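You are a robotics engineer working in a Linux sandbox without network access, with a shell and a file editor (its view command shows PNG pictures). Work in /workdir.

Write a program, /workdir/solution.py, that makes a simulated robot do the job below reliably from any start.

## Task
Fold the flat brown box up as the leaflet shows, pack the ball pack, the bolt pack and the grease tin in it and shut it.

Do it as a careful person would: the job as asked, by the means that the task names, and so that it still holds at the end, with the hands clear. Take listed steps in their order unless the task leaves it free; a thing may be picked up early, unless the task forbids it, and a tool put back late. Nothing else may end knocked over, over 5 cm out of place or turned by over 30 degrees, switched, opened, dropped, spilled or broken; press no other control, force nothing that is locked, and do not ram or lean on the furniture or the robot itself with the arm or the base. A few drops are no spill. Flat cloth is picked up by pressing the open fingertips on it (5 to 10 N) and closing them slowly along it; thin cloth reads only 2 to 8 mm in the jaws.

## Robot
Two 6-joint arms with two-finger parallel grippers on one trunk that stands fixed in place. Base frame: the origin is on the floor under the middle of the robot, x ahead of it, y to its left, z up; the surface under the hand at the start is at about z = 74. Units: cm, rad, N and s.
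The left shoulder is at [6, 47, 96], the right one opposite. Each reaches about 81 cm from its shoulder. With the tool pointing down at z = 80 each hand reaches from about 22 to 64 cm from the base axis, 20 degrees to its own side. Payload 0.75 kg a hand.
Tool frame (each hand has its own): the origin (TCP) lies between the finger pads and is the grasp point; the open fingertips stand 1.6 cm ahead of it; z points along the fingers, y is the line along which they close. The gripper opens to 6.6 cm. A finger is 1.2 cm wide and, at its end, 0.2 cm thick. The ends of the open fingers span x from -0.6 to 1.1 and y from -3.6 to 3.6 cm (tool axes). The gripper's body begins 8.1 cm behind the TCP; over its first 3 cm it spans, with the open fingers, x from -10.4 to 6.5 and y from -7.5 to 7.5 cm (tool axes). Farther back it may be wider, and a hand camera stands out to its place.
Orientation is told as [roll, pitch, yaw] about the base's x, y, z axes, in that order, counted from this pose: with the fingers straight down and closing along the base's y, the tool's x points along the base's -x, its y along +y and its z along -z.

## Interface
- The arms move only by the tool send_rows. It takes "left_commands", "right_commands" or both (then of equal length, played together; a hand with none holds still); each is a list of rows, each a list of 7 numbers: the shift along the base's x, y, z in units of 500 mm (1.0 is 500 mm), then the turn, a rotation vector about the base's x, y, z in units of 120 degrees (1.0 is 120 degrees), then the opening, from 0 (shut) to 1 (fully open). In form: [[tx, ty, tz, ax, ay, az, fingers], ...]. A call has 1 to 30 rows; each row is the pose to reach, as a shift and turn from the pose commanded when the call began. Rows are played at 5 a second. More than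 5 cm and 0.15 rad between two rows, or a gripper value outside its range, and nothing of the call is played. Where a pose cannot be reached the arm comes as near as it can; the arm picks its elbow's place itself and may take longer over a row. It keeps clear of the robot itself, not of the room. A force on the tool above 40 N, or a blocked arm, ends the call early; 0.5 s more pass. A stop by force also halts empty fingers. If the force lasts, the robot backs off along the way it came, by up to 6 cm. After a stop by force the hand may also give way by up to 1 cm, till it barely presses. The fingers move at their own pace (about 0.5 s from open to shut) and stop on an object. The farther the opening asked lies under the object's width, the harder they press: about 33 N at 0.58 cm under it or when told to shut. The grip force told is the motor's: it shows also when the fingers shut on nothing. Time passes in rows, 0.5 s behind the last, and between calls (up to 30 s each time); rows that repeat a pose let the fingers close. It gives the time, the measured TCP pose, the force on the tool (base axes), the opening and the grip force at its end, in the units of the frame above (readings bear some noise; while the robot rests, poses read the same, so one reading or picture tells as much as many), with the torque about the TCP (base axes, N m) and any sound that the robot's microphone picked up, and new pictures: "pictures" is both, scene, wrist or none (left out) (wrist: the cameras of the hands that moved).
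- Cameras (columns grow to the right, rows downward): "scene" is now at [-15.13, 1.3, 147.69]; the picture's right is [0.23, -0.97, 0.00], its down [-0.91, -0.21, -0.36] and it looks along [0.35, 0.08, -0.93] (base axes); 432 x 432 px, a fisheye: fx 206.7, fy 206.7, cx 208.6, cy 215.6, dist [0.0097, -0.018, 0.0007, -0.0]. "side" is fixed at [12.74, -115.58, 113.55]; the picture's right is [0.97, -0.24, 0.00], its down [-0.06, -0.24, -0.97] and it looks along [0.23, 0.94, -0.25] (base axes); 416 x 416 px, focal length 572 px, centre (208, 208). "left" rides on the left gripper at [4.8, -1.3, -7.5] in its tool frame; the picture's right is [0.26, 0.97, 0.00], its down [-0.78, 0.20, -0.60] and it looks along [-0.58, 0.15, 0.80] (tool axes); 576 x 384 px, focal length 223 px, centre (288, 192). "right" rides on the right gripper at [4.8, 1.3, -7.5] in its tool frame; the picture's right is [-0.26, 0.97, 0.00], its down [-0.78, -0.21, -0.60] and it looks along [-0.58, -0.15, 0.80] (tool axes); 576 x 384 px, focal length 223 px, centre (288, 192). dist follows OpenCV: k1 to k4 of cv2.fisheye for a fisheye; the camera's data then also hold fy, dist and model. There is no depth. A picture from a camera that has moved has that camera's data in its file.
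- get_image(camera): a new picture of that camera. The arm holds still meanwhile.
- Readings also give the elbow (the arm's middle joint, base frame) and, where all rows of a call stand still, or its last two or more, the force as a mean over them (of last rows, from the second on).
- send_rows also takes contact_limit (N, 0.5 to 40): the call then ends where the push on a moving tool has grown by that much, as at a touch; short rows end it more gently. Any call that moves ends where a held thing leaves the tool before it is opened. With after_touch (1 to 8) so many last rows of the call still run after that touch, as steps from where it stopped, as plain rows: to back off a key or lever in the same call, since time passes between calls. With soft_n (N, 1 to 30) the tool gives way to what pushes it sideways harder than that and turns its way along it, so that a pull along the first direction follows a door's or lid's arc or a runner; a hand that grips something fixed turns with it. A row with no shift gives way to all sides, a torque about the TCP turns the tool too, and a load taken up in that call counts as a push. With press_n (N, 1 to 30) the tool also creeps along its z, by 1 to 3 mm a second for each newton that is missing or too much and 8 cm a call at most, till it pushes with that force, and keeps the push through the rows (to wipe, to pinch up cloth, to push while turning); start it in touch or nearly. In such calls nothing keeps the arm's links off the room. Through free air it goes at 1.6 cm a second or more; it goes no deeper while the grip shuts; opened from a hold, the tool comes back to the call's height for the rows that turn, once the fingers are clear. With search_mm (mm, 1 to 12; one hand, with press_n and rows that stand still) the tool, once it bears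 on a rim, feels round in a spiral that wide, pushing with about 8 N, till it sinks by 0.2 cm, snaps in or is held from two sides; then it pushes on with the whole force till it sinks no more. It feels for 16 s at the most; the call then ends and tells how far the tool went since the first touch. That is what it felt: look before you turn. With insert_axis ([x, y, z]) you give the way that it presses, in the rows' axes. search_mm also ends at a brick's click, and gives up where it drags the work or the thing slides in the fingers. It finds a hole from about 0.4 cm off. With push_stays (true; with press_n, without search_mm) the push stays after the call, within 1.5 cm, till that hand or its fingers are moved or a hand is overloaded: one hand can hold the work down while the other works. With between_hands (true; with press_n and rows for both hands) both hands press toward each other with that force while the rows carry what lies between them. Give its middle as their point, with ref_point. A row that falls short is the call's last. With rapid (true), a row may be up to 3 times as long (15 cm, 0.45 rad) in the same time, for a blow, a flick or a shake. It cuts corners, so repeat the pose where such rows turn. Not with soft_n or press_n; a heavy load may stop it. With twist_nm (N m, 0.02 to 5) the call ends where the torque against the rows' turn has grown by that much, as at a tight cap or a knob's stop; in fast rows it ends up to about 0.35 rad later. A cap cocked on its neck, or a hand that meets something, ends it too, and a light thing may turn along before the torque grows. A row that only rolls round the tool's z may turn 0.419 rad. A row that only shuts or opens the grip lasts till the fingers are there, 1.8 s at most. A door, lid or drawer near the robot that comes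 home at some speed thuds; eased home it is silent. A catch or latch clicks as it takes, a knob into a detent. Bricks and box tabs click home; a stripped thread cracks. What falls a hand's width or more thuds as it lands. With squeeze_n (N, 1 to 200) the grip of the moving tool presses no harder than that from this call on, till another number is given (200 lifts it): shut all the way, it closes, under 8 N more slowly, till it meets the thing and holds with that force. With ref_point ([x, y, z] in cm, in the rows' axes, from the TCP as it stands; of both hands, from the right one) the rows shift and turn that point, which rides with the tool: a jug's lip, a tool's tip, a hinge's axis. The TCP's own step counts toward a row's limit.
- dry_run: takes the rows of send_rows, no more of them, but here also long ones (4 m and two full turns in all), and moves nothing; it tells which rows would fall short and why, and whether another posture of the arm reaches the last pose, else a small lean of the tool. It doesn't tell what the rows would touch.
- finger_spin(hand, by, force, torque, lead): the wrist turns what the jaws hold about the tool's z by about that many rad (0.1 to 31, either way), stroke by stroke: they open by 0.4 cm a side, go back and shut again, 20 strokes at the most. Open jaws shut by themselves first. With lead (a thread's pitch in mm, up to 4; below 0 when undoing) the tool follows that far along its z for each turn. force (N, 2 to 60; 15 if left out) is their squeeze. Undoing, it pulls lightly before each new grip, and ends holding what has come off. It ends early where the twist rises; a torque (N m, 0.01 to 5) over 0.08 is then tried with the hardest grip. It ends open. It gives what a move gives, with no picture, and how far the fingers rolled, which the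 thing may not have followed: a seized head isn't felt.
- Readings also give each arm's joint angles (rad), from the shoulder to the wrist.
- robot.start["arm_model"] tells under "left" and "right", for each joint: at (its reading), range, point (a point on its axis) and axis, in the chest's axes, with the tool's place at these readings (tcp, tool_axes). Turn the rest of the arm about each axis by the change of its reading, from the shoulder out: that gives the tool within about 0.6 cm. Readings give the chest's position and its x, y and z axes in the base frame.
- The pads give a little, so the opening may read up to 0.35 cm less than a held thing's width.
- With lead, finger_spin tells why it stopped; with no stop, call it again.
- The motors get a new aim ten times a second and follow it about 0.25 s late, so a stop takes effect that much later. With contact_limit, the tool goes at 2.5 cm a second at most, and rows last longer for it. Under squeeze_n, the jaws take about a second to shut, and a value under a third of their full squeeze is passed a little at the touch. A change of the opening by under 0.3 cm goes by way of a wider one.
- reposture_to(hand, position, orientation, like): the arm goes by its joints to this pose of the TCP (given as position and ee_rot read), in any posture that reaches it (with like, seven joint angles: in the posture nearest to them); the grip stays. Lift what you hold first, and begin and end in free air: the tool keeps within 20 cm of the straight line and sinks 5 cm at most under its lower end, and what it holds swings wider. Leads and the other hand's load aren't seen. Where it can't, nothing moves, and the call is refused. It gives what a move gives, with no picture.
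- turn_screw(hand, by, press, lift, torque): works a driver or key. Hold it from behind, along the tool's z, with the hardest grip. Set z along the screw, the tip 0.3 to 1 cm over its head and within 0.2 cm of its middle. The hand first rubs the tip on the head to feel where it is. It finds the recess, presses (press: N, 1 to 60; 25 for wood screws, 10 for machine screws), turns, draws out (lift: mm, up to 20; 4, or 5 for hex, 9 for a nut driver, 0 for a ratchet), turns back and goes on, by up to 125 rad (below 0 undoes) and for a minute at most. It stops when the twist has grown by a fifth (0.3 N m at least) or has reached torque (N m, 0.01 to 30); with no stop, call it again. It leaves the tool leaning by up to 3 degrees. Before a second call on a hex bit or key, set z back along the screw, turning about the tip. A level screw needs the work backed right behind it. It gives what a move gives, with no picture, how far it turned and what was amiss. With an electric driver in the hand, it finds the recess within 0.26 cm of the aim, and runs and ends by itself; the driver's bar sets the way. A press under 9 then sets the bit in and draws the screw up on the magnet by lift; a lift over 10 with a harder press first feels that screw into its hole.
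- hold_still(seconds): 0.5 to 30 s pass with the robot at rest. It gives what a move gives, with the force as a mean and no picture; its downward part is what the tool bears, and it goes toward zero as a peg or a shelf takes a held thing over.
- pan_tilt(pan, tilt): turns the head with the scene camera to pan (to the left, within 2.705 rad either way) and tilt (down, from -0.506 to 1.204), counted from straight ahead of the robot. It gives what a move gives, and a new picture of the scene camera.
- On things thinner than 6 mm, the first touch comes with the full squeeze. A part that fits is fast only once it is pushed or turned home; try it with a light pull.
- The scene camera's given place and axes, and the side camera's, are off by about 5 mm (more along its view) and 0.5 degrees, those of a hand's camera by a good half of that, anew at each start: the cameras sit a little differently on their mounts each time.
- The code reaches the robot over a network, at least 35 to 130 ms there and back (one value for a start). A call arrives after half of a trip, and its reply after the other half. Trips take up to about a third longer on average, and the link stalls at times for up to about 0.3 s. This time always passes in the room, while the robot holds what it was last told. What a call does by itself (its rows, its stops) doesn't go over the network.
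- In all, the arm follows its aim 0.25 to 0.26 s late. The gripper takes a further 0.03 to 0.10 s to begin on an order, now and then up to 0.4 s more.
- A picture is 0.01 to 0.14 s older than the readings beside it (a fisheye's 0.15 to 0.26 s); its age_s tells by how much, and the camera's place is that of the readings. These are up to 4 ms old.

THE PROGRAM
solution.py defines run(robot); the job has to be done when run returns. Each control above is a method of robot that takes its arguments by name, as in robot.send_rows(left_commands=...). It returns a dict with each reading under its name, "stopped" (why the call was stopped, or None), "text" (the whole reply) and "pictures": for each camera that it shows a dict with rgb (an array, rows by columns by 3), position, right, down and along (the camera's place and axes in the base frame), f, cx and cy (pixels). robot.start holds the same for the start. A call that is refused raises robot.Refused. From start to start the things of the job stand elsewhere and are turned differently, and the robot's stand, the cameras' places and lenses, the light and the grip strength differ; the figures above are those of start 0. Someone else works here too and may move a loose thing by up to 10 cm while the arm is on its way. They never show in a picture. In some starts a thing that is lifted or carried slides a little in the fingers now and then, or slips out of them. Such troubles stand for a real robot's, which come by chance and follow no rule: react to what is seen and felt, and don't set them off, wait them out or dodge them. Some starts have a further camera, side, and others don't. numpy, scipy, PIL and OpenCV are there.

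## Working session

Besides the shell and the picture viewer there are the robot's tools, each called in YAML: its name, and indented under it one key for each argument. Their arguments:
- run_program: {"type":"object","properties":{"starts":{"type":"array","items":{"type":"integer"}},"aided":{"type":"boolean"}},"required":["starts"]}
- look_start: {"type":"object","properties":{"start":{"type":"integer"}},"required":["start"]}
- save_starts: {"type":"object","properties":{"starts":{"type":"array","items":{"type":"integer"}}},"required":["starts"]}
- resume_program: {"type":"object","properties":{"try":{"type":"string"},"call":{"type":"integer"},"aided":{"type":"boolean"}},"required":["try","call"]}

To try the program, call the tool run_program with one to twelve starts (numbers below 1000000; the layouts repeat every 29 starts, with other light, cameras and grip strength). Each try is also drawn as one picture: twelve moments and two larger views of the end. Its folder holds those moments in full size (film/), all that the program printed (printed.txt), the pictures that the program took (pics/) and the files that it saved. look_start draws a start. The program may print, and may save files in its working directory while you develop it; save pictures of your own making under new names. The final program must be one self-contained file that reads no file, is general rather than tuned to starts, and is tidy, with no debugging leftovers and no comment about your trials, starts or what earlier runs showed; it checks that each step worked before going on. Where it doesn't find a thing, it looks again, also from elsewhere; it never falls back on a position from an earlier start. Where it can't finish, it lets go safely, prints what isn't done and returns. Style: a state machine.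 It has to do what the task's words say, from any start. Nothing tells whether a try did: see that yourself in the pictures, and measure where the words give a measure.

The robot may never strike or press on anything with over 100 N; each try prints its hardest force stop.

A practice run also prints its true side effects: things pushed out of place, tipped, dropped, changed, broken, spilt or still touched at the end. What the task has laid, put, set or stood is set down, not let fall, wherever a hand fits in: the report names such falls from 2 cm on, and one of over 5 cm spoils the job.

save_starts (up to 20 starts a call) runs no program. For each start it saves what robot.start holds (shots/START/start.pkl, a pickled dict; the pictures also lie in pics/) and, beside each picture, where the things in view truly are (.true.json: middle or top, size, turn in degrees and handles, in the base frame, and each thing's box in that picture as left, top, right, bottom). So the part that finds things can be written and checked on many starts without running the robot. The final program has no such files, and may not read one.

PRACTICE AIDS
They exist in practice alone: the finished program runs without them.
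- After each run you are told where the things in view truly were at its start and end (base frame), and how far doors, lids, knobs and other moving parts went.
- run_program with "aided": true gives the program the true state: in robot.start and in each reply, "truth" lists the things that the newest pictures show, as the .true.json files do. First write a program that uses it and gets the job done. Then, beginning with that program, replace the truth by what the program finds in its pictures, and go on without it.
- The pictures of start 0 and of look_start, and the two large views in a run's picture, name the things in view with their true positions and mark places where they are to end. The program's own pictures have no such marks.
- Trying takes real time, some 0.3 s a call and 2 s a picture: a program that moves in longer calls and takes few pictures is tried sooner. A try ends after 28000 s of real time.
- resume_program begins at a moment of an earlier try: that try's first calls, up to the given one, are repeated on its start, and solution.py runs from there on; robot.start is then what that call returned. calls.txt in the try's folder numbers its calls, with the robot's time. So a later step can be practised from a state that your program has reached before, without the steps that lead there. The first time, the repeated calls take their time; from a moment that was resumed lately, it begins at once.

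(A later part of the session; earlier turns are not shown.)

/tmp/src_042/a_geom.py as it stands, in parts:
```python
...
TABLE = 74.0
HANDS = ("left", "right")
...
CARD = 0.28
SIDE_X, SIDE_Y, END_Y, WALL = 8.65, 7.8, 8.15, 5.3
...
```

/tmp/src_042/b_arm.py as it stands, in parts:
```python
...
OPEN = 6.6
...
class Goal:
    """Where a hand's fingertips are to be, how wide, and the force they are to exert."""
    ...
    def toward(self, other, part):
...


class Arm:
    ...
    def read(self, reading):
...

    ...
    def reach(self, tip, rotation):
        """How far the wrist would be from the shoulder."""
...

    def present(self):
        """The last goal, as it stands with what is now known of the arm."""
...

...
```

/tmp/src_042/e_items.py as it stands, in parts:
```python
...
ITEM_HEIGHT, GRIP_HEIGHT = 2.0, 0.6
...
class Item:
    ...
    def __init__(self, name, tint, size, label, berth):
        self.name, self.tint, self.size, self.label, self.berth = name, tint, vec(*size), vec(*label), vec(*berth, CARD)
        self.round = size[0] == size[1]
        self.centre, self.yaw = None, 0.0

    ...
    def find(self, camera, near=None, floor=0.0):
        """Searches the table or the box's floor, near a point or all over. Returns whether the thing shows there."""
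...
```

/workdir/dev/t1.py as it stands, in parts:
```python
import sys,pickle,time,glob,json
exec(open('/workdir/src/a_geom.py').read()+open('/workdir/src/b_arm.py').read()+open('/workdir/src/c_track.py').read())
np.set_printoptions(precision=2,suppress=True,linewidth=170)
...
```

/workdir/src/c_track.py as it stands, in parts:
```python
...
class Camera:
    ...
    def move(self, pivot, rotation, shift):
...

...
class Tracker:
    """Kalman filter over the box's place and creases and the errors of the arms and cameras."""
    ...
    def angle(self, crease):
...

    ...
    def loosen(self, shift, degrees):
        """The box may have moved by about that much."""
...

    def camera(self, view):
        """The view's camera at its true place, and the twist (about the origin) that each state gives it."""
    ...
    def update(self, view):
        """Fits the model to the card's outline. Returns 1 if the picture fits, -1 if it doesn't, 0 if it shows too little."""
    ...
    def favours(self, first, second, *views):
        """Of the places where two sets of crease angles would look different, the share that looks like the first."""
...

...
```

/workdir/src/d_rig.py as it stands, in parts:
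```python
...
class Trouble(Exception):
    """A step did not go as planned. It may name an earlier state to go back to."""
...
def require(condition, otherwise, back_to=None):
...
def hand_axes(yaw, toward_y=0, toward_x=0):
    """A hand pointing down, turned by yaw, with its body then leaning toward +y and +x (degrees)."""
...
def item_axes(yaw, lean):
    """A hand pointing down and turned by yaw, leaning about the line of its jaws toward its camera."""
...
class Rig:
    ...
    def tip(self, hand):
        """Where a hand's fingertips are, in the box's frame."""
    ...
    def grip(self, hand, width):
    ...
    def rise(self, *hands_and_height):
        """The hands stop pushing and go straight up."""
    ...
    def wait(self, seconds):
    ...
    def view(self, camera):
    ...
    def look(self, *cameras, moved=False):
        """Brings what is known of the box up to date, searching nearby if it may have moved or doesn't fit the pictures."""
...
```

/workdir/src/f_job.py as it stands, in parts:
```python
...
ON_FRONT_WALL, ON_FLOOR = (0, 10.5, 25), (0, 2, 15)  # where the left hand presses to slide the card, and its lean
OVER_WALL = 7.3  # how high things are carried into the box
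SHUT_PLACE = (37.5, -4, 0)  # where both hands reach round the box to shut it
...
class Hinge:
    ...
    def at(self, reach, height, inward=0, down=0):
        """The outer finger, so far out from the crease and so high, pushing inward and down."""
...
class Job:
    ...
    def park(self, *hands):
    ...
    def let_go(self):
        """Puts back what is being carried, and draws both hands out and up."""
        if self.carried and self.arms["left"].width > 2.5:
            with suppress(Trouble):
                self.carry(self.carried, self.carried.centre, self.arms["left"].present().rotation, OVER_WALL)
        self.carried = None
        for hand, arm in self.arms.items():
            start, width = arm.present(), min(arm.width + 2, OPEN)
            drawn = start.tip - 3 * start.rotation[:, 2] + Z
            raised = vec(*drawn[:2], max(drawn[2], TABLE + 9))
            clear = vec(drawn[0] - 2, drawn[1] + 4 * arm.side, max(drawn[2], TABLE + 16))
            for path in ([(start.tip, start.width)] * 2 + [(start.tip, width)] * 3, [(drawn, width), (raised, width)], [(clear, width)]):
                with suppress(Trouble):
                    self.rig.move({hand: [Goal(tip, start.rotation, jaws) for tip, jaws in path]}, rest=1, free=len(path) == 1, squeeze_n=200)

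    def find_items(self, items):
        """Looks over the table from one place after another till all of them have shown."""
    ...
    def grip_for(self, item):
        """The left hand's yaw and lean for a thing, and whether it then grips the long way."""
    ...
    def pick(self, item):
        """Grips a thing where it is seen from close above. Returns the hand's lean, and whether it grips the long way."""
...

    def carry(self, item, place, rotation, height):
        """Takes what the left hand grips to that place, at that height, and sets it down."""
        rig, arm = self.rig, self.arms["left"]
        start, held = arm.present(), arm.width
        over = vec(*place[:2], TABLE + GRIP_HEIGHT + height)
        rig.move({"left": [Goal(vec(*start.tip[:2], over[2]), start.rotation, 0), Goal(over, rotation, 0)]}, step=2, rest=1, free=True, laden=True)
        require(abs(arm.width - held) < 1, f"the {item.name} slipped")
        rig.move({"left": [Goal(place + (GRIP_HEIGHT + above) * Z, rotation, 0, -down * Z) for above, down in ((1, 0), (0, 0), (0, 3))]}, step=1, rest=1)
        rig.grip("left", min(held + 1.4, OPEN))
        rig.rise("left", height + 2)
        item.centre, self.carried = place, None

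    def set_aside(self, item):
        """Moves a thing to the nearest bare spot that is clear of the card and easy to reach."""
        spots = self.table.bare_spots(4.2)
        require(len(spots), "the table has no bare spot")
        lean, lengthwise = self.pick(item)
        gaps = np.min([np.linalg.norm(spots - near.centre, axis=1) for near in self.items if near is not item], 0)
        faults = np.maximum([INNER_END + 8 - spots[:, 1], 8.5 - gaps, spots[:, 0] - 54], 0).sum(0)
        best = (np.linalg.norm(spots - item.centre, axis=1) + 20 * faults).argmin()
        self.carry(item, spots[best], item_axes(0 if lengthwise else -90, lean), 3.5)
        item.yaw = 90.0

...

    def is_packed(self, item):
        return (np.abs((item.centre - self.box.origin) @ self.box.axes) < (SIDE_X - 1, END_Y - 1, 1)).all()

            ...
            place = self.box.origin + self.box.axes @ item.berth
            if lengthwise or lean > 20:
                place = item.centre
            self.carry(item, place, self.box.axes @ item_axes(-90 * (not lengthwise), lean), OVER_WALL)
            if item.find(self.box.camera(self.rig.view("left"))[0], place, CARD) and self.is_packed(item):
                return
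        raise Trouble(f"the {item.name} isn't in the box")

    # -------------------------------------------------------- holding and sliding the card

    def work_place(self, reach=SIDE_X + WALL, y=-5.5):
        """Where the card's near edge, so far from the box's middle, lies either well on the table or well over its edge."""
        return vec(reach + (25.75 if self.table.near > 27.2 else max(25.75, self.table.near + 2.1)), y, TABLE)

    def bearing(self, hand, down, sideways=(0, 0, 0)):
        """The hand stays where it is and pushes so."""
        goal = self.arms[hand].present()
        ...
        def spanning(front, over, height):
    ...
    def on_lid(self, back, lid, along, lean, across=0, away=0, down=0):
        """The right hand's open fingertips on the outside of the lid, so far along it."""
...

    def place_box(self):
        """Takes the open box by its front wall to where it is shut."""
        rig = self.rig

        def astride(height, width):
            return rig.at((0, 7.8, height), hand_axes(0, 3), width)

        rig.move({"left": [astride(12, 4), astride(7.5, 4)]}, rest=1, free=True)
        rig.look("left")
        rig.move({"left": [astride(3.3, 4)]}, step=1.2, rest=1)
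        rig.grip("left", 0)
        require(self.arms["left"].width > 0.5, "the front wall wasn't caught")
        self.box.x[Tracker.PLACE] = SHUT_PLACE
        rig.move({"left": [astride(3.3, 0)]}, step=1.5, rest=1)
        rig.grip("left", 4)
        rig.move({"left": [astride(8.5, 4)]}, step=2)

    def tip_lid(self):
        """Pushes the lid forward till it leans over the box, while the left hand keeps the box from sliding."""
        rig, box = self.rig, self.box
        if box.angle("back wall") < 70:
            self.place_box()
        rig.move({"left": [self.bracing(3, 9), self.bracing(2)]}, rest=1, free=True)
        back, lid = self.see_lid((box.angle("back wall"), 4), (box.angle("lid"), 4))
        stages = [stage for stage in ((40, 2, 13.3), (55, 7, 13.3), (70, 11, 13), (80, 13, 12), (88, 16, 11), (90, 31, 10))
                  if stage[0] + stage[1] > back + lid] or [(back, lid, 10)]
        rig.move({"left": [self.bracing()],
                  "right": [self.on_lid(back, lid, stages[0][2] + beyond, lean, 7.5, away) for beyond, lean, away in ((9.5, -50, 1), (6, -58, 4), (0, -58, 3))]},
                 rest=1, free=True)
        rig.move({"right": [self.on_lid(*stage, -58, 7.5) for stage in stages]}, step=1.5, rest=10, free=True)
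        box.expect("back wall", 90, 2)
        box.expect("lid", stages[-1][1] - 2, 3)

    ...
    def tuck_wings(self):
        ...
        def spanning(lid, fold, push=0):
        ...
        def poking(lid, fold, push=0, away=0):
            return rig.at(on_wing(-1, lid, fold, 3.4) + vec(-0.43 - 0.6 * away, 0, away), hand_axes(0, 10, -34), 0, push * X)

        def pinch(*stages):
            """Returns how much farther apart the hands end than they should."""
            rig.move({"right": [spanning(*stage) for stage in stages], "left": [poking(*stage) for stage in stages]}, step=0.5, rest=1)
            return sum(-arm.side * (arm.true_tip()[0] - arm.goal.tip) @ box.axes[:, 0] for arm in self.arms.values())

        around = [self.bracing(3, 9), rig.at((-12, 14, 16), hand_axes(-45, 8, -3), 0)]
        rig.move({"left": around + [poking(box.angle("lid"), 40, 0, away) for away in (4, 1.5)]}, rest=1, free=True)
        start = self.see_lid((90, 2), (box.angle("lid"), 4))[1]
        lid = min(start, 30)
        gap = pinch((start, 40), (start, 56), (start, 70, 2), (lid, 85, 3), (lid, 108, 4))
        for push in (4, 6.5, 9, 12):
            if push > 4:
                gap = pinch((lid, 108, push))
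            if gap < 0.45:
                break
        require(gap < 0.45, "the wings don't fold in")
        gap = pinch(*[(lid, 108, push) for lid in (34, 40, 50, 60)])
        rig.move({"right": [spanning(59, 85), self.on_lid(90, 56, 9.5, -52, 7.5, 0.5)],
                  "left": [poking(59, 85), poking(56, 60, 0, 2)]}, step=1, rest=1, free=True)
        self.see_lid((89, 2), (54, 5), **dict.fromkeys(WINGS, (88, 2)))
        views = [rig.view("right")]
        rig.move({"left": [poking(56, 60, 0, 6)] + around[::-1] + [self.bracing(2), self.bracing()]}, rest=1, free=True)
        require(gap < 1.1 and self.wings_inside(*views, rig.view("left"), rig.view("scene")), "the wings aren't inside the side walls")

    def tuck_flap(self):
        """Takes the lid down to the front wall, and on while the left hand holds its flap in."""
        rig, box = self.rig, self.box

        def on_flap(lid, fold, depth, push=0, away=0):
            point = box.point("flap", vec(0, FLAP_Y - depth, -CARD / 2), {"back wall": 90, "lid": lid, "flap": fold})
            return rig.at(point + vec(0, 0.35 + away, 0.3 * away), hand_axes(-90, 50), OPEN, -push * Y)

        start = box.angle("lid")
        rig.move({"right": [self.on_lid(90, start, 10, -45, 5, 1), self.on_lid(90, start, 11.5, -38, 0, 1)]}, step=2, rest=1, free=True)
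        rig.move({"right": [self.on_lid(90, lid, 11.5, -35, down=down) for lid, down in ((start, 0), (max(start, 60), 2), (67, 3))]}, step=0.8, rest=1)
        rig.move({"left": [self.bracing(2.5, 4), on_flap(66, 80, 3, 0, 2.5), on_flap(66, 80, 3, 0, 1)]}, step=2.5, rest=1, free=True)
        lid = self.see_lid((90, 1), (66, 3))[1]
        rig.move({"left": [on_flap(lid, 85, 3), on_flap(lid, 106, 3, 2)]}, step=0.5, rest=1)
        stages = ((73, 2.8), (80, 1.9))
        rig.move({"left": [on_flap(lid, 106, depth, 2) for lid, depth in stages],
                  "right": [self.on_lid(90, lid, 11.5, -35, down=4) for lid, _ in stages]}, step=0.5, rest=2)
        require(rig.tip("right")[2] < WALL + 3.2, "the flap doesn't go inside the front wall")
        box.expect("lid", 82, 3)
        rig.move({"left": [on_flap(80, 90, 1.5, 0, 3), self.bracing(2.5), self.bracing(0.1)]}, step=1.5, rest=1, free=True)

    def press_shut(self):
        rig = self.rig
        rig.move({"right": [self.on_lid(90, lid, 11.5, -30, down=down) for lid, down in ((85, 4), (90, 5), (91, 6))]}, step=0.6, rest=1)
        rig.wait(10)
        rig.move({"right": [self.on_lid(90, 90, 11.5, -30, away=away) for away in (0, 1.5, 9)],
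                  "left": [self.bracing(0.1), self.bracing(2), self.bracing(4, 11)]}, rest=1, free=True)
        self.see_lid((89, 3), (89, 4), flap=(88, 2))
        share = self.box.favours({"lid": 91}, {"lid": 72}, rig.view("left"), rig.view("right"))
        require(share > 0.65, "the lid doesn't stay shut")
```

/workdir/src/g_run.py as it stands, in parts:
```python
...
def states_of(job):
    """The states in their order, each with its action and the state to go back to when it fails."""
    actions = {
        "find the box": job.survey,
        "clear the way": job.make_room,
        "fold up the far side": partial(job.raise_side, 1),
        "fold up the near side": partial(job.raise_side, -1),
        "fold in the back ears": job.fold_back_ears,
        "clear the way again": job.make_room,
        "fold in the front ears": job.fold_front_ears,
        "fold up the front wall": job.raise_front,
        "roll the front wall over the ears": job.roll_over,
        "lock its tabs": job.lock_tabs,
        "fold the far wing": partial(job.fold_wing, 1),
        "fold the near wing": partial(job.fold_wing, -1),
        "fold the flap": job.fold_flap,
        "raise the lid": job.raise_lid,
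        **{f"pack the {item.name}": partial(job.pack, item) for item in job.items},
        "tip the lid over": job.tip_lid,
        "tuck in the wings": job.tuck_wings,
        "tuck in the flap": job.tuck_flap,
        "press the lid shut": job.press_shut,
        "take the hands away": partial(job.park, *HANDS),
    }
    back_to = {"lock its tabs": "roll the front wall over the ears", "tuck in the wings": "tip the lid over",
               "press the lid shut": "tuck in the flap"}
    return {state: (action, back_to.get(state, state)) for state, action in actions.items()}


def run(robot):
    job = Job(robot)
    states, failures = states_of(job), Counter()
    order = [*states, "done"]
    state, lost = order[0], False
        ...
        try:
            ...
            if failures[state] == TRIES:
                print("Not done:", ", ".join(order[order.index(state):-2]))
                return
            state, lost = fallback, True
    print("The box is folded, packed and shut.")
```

```bash
cd /workdir && python3 - <<'E'
def sub(p,a,b,n=1):
    s=open(p).read(); assert s.count(a)>=1,(p,a); assert n!=1 or s.count(a)==1,(p,a,s.count(a)); open(p,'w').write(s.replace(a,b))
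def between(p,a,b,new):
    s=open(p).read(); i=s.index(a); j=s.index(b,i) if b else len(s); open(p,'w').write(s[:i]+new+s[j:])
C,D,E,F,G='src/c_track.py','src/d_rig.py','src/e_items.py','src/f_job.py','src/g_run.py'
sub(E,"self.centre, self.yaw = None, 0.0","self.centre, self.yaw, self.fell = None, 0.0, False")
sub(F,"OVER_WALL = 7.3  # how high things are carried into the box","OVER_THINGS, OVER_WALL = 2.8, 7.3  # how high things are carried")
sub(F,"self.carry(self.carried, self.carried.centre, self.arms[\"left\"].present().rotation, OVER_WALL)","self.carry(self.carried, self.carried.centre, self.arms[\"left\"].present().rotation)")
between(F,"    def carry(","    def set_aside(",'''    def carry(self, item, place, rotation):
        """Takes what the left hand grips to that place, no higher than need be, and sets it down."""
        rig, arm = self.rig, self.arms["left"]
        start, end, held = arm.present(), Goal(place + GRIP_HEIGHT * Z, rotation, 0), arm.width
        count = int(np.linalg.norm(end.tip - start.tip) / 1.8)
        path = [start.toward(end, part) for part in np.linspace(0, 1, count + 2)]
        for goal in path:
            beside_box = (np.abs((goal.tip - self.box.origin) @ self.box.axes)[:2] - (SIDE_X, END_Y)).max()
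            goal.tip[2] = TABLE + GRIP_HEIGHT + np.clip(OVER_WALL + 5 - beside_box, OVER_THINGS, OVER_WALL)
        item.fell = True
        rig.move({"left": path + [path[-1], Goal(end.tip + OVER_THINGS * Z, rotation, 0)]}, step=2.6, rest=1, free=True, laden=True)
        rig.grip("left", 0)
        require(abs(arm.width - held) < 1, f"the {item.name} slipped")
        rig.move({"left": [Goal(end.tip + above * Z, rotation, 0, -down * Z) for above, down in ((1, 0), (0, 0), (0, 3))]}, step=1, rest=1)
        rig.grip("left", min(held + 1.4, OPEN))
        rig.rise("left", path[-1].tip[2] - end.tip[2] + 2.5)
        item.centre, item.fell, self.carried = place, False, None

''')
sub(F,"item_axes(0 if lengthwise else -90, lean), 3.5)","item_axes(0 if lengthwise else -90, lean))")
between(F,"    def is_packed(","    # -------------------------------------------------------- holding",'''    def lies_within(self, item, x=SIDE_X - 1, y=END_Y - 1):
        return (np.abs((item.centre - self.box.origin) @ self.box.axes) < (x, y, 1)).all()

    def pack(self, item):
        """Puts a thing in its berth. One that fell into the box is taken up and set down anew if the hand fits round it."""
        for _ in range(4):
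            self.find_items([item])
            yaw, lean, lengthwise = self.grip_for(item)
            if self.lies_within(item):
                if not (item.fell and self.lies_within(item, 3.7, 4.5) and abs(yaw + 90) < 25):
                    return
                item.fell = False
            elif lengthwise or lean > 15:
                self.set_aside(item)
                continue
            self.rig.look("left", "scene")
            lean, lengthwise = self.pick(item)
            place = item.centre if lengthwise or lean > 20 else self.box.origin + self.box.axes @ item.berth
            self.carry(item, place, self.box.axes @ item_axes(-90 * (not lengthwise), lean))
            if item.find(self.box.camera(self.rig.view("left"))[0], place, CARD) and self.lies_within(item):
                return
        raise Trouble(f"the {item.name} isn't in the box")

''')
between(F,"    def place_box(","    def tip_lid(",'''    def place_box(self):
        """Takes the open box by its front wall to where it is shut."""
        rig = self.rig

        def astride(height, width):
            return rig.at((0, 7.8, height), hand_axes(0, 3, -lean), width)

        for lean in (0, 12, 24, 36):
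            if self.arms["left"].reach(astride(3.3, 4).tip, astride(3.3, 4).rotation) < 58:
                break
        rig.move({"left": [astride(12, 4), astride(7.5, 4)]}, rest=1, free=True)
        rig.look("left")
        rig.move({"left": [astride(3.3, 4)]}, step=1.2, rest=1)
        rig.grip("left", 0)
        require(self.arms["left"].width > 0.5, "the front wall wasn't caught")
        self.box.x[Tracker.PLACE] = SHUT_PLACE
        rig.move({"left": [astride(3.3, 0)]}, step=1.5, rest=1)
        rig.grip("left", 4)
        rig.move({"left": [astride(8.5, 4)]}, step=2)

''')
between(F,"        gap = pinch((start, 40)","        rig.move({\"right\": [spanning(59, 85)",'''        require(pinch((start, 45), (start, 64), (start, 75, 2), (lid, 87, 3), (lid, 108, 4)) < 0.45, "the wings don't fold in")
        gap = pinch(*[(lid, 108, 4) for lid in (34, 40, 50, 60)])
''')
sub(F,"poking(box.angle(\"lid\"), 40, 0, away)","poking(box.angle(\"lid\"), 45, 0, away)")
sub(F,'''        start = box.angle("lid")
        rig.move({"right": [self.on_lid(90, start, 10, -45, 5, 1)''','''        start = box.angle("lid")
        require(start > 42, "the lid has sprung back", back_to="tip the lid over")
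        rig.move({"right": [self.on_lid(90, start, 10, -45, 5, 1)''')
sub(F,'''        share = self.box.favours({"lid": 91}, {"lid": 72}, rig.view("left"), rig.view("right"))
        require(share > 0.65, "the lid doesn't stay shut")
''','''
    def check_shut(self):
        self.park(*HANDS)
        self.rig.wait(5)
        scene = self.rig.view("scene")
        self.box.loosen(0.3, 1)
        self.box.update(scene)
        require(self.box.favours({"lid": 91}, {"lid": 74}, scene) > 0.55, "the lid doesn't stay shut")
''')
sub(G,'''"take the hands away": partial(job.park, *HANDS),''','''"take the hands away and see that it stays shut": job.check_shut,''')
sub(G,'''               "press the lid shut": "tuck in the flap"}''','''               **dict.fromkeys(list(actions)[-2:], "tuck in the flap")}''')
sub(G,'''order[order.index(state):-2]''','''order[order.index(state):-1]''')
sub(G,'''            state, lost = fallback, True''','''            state, lost = getattr(trouble, "back_to", None) or fallback, True''')
E
cat dev/fake.py | head -60; python3 dev/mk.py dev/full.py && python3 dev/fake.py 0 | tail -5
```

```text
# runs solution.py against an ideal kinematic robot (no vision, no checks): code slips, reach, joint limits, clearances
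import pickle,sys,os,numpy as np,tempfile,json,glob
from scipy.spatial import cKDTree
from scipy.spatial.transform import Rotation
N=sys.argv[1] if len(sys.argv)>1 else '2'
S=pickle.load(open(f'/workdir/shots/{N}/start.pkl','rb'))
T={x['name']:x for x in json.load(open(glob.glob(f'/workdir/shots/{N}/pics/*scene.true.json')[0]))['things']}
src=open('/workdir/solution.py').read(); os.chdir(tempfile.mkdtemp()); g={'__name__':'solution'}; exec(compile(src,'solution.py','exec'),g)
vec,matrix,TIP=g['vec'],g['matrix'],g['TIP']
def grid(x,y,h,d=0.9):
    G=np.meshgrid(*[np.linspace(a,b,max(2,int((b-a)/d)+1)) for a,b in (x,y,h)]); return np.stack([G[0].ravel(),G[1].ravel(),1.55-G[2].ravel()],1)
BODY=np.vstack([grid((-2.5,2.5),(-7.6,7.6),(8.7,11.2)),grid((4,6.2),(-2.5,2.5),(8.6,10.8)),grid((-11.5,-3),(-2.3,2.3),(11.5,15.5)),grid((-3,3),(-3,3),(11,24))])
def cloud(w):
    P=[BODY]
    for h in np.arange(0,8.7,0.8):
        t=min(h/6.2,1)
        for s in (-1,1): P.append(grid((-0.15-2.7*t,0.9+1.95*t),sorted((s*(w/2+0.4*t),s*(w/2+0.2+2.5*t))),(h,h)))
    return np.vstack(P)
LO=np.array([-3.05,-1.81,0.25,-3.05,-1.83,-3.05]); HI=np.array([3.05,1.22,3.1,3.05,2.2,3.05])
class R:
    class Refused(Exception): pass
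    start=S; t=0
    def __init__(s):
        s.A={h:g['Arm'](h,S) for h in g['HANDS']}; s.P={h:[a.command.tip,a.command.rotation,a.q,6.6] for h,a in s.A.items()}; s.saved()
    def saved(s):
        if g['SAVED']:
            import base64
            for h,d in pickle.loads(base64.b64decode(g['SAVED']))['arms'].items(): s.P[h]=[d['command'][1]['tip'],d['command'][1]['rotation'],d['q'],6.6]
    def __getattr__(s,n):
        def f(**k):
            O={h:list(p) for h,p in s.P.items()}; warn={}; rows=[k.get(h+'_commands') for h in O]; cnt=max(len(r or []) for r in rows)
            s.t+=cnt*0.2+0.6+k.get('seconds',0)
            for i in range(cnt):
                for h,r in zip(O,rows):
                    if not r: continue
                    a=np.vstack([np.zeros(7),r]); assert len(r)<=30 and np.linalg.norm(np.diff(a[:,:3],axis=0),axis=1).max()<0.1
                    p=O[h][0]+50*np.array(r[i][:3]); Rm=matrix(np.radians(120)*np.array(r[i][3:6]))@O[h][1]; q=s.A[h].inverse(p,Rm,s.P[h][2]); s.P[h]=[p,Rm,q,r[i][6]*6.6]
                    reach=np.linalg.norm(p-20*Rm[:,2]-vec(6,47*s.A[h].side,96))
                    if reach>58.5: warn[h+' reach']=max(warn.get(h+' reach',0),round(reach,1))
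                    if (q<LO+0.1).any() or (q>HI-0.1).any(): warn[h+' joints']=np.round(np.degrees(q))
                    if abs(q[4])<0.4: warn[h+' q5']=min(warn.get(h+' q5',99),round(abs(np.degrees(q[4]))))
                if i%2==0 or i==cnt-1:
                    C={h:p[0]+cloud(p[3])@p[1].T for h,p in s.P.items()}
                    gap=cKDTree(C['left']).query(C['right'])[0].min()
                    if gap<2.5: warn['gap']=min(warn.get('gap',9),round(gap,1))
                    for h,P in C.items():
                        pl=np.min(np.hypot(np.maximum(P[:,0]-18,0),np.maximum(P[:,2]-83.3,0))); low=P[:len(BODY),2].min()-74
                        if pl<1.5: warn[h+' plate']=min(warn.get(h+' plate',9),round(pl,1))
                        B=g['DEV'].job.box; Rr,Sh=B.poses(); pts=np.vstack([np.einsum('nij,nj->ni',Rr[k],p)+Sh[k] for p,k in((g['FACE_POINTS'],g['FACE_PANELS']),(g['EDGE_POINTS'],g['EDGE_PANELS']))])
                        d,ix=cKDTree(pts).query(P[:len(BODY)])
                        if d.min()<1.5: warn[h+' box '+g['NAMES'][np.r_[g['FACE_PANELS'],g['EDGE_PANELS']][ix[d.argmin()]]]]=round(d.min(),1)
                        if low<2.8: warn[h+' low']=min(warn.get(h+' low',9),round(low,1))
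            if warn: g['log']('WARN',g['DEV'].n+1,*[f'{k}={v}' for k,v in warn.items()])
            r=dict(S); r['text']=''; r['stopped']=None; r['clock']=s.t
            for h,(p,Rm,q,w) in s.P.items():
                r[h+'_position']=p; r[h+'_ee_rot']=Rotation.from_matrix(Rm@g['TOOL_DOWN']).as_euler('xyz'); r[h+'_joint angles']=np.insert(q,2,0)
                r[h+'_grip_width']=w if w>0.1 else HELD[0]
            return r
        return f
g['Arm'].give=lambda s,q,p:(np.zeros(6),np.zeros(6))
Trouble in 'fold up the far side': the box doesn't slide into place
Trouble in 'fold up the far side': the box doesn't slide into place
Not done: fold up the far side, fold up the near side, fold in the back ears, clear the way again, fold in the front ears, fold up the front wall, roll the front wall over the ears, lock its tabs, fold the far wing, fold the near wing, fold the flap, raise the lid, pack the ball pack, pack the bolt pack, pack the grease tin, tip the lid over, tuck in the wings, tuck in the flap, press the lid shut, take the hands away and see that it stays shut
 == find the box 0 t=0; == clear the way 8 t=13; == fold up the far side 30 t=51;  right q5=20.0
== TROUBLE fold up the far side 75 the box doesn't slide int; == fold up the far side 86 t=127; == TROUBLE fold up the far side 131 the box doesn't slide in; == fold up the far side 142 t=203; == TROUBLE fold up the far side 187 the box doesn't slide in; == fold up the far side 198 t=279; == TROUBLE fold up the far side 243 the box doesn't slide in; END 249 t=347 est[38.9 -1.5] -15.0;
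```

```bash
cd /workdir && sed -n 60,100p dev/fake.py
```

```text
g['Arm'].give=lambda s,q,p:(np.zeros(6),np.zeros(6))
HELD=[0.28]; g['Arm'].learn=lambda s:None; g['require']=lambda c,o:None
g['Tracker'].update=lambda s,v:1; g['Tracker'].favours=lambda s,*a:1; g['Tracker'].find_mount=lambda s,v:True
_s=g['Tracker'].search
def search(s,v,t,st): return _s(s,v,t,st) if len(t)>60 else 1
g['Tracker'].search=search
def find(s,*a,**k):
    if s.centre is None: s.centre=vec(*T[s.name]['centre'][:2],74); s.yaw=T[s.name]['yaw']
    HELD[0]=s.size[int(not g['DEV'].job.grip_for(s)[2])]; return True
g['Item'].find=find
_aim=g['Arm'].aim
def aim(s,goal): s.lag=np.zeros(6); return _aim(s,goal)
g['Arm'].aim=aim
g['Job'].pry=(lambda p:lambda s,*a:0*p(s,*a))(g['Job'].pry); g['FAKE']=True; g['Hinge'].angle=lambda s:180
g['run'](R()); t=open('log.txt').read(); i=t.find('Traceback')
import re
if len(sys.argv)>2: print(t)
else:
    cur={}
    for l in t.split('\n'):
        if l.startswith('WARN'):
            for k,v in re.findall(r'([a-z][a-z0-9 ]*)=(\[[^]]*\]|[-0-9.]+)',l.split(' ',2)[2]):
                cur[k]=v if v[0]=='[' else (max if 'reach' in k else min)(float(v),cur.get(k,float(v)))
        elif l.startswith(('==','END')):
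            print(' ',*[f'{k}={v}' for k,v in cur.items()],end='\n' if cur else ''); cur={}; print(l[:60],end=';')
    print()
if i>=0: print(t[i:])
```

```bash
cd /workdir && sed -i "s/g\['Tracker'\].update=lambda s,v:1;/g['Tracker'].locate=lambda s,v:1; g['Tracker'].update=lambda s,v:1;/" dev/fake.py && sed -i 's/pinch((start, 45), (start, 64), (start, 75, 2), (lid, 87, 3), (lid, 108, 4))/pinch((start, 40), (start, 56), (start, 70, 2), (lid, 85, 3), (lid, 108, 4))/; s/poking(box.angle("lid"), 45, 0, away)/poking(box.angle("lid"), 40, 0, away)/' src/f_job.py && python3 dev/mk.py dev/full.py && python3 dev/fake.py 0 | tail -22; python3 dev/fake.py 11 | grep -i "trace\|error\|trouble"
```

```text
== fold the near wing 227 t=443;  left box far back ear=1.2 right q5=17.0 gap=1.7
== fold the flap 252 t=489;  left box near back ear=1.3 gap=1.0
== raise the lid 277 t=536; == pack the ball pack 301 t=594; == pack the bolt pack 315 t=615; == pack the grease tin 329 t=637; == tip the lid over 343 t=658;  right box lid=0.2 right box flap=0.1
== tuck in the wings 356 t=689;  left box near wing=1.5 right box far wing=1.5
== tuck in the flap 368 t=713; END 368 t=713 est[37.5 -4.0] 0.0 FS=90 NS=90 FFE=90 NFE=90 F;
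Traceback (most recent call last):
  File "solution.py", line 1640, in run
    else: _run(DevRobot(robot))
          ~~~~^^^^^^^^^^^^^^^^^
  File "solution.py", line 1498, in run
    action()
    ~~~~~~^^
  File "solution.py", line 1631, in f
    try: action()
         ~~~~~~^^
  File "solution.py", line 1426, in tuck_flap
    require(start > 42, "the lid has sprung back", back_to="tip the lid over")
    ~~~~~~~^^^^^^^^^^^^^^^^^^^^^^^^^^^^^^^^^^^^^^^^^^^^^^^^^^^^^^^^^^^^^^^^^^^
TypeError: <lambda>() got an unexpected keyword argument 'back_to'

END 368 t=713 est[37.5 -4.0] 0.0 FS=90 NS=90 FFE=90 NFE=90 FBE=84 NBE=84 FW=90 WT=90 IW=90 BW=89 lid=54 FWG=88 NWG=88 flap=85

Traceback (most recent call last):
TypeError: <lambda>() got an unexpected keyword argument 'back_to'
```

```bash
cd /workdir && sed -i "s/g\['require'\]=lambda c,o:None/g['require']=lambda *a,**k:None/" dev/fake.py && python3 dev/fake.py 0 | tail -4; cp -r src /tmp/src_052
```

```text
== raise the lid 277 t=536; == pack the ball pack 301 t=594; == pack the bolt pack 315 t=615; == pack the grease tin 329 t=637; == tip the lid over 343 t=658;  right box lid=0.2 right box flap=0.1
== tuck in the wings 356 t=689;  left box near wing=1.5 right box far wing=1.5
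== tuck in the flap 368 t=713; == press the lid shut 376 t=727;  gap=2.5
== take the hands away and see that it stays shut 381 t=743; END 384 t=754 est[37.5 -4.0] 0.0 FS=90 NS=90 FFE=90 NFE=90 F;
```

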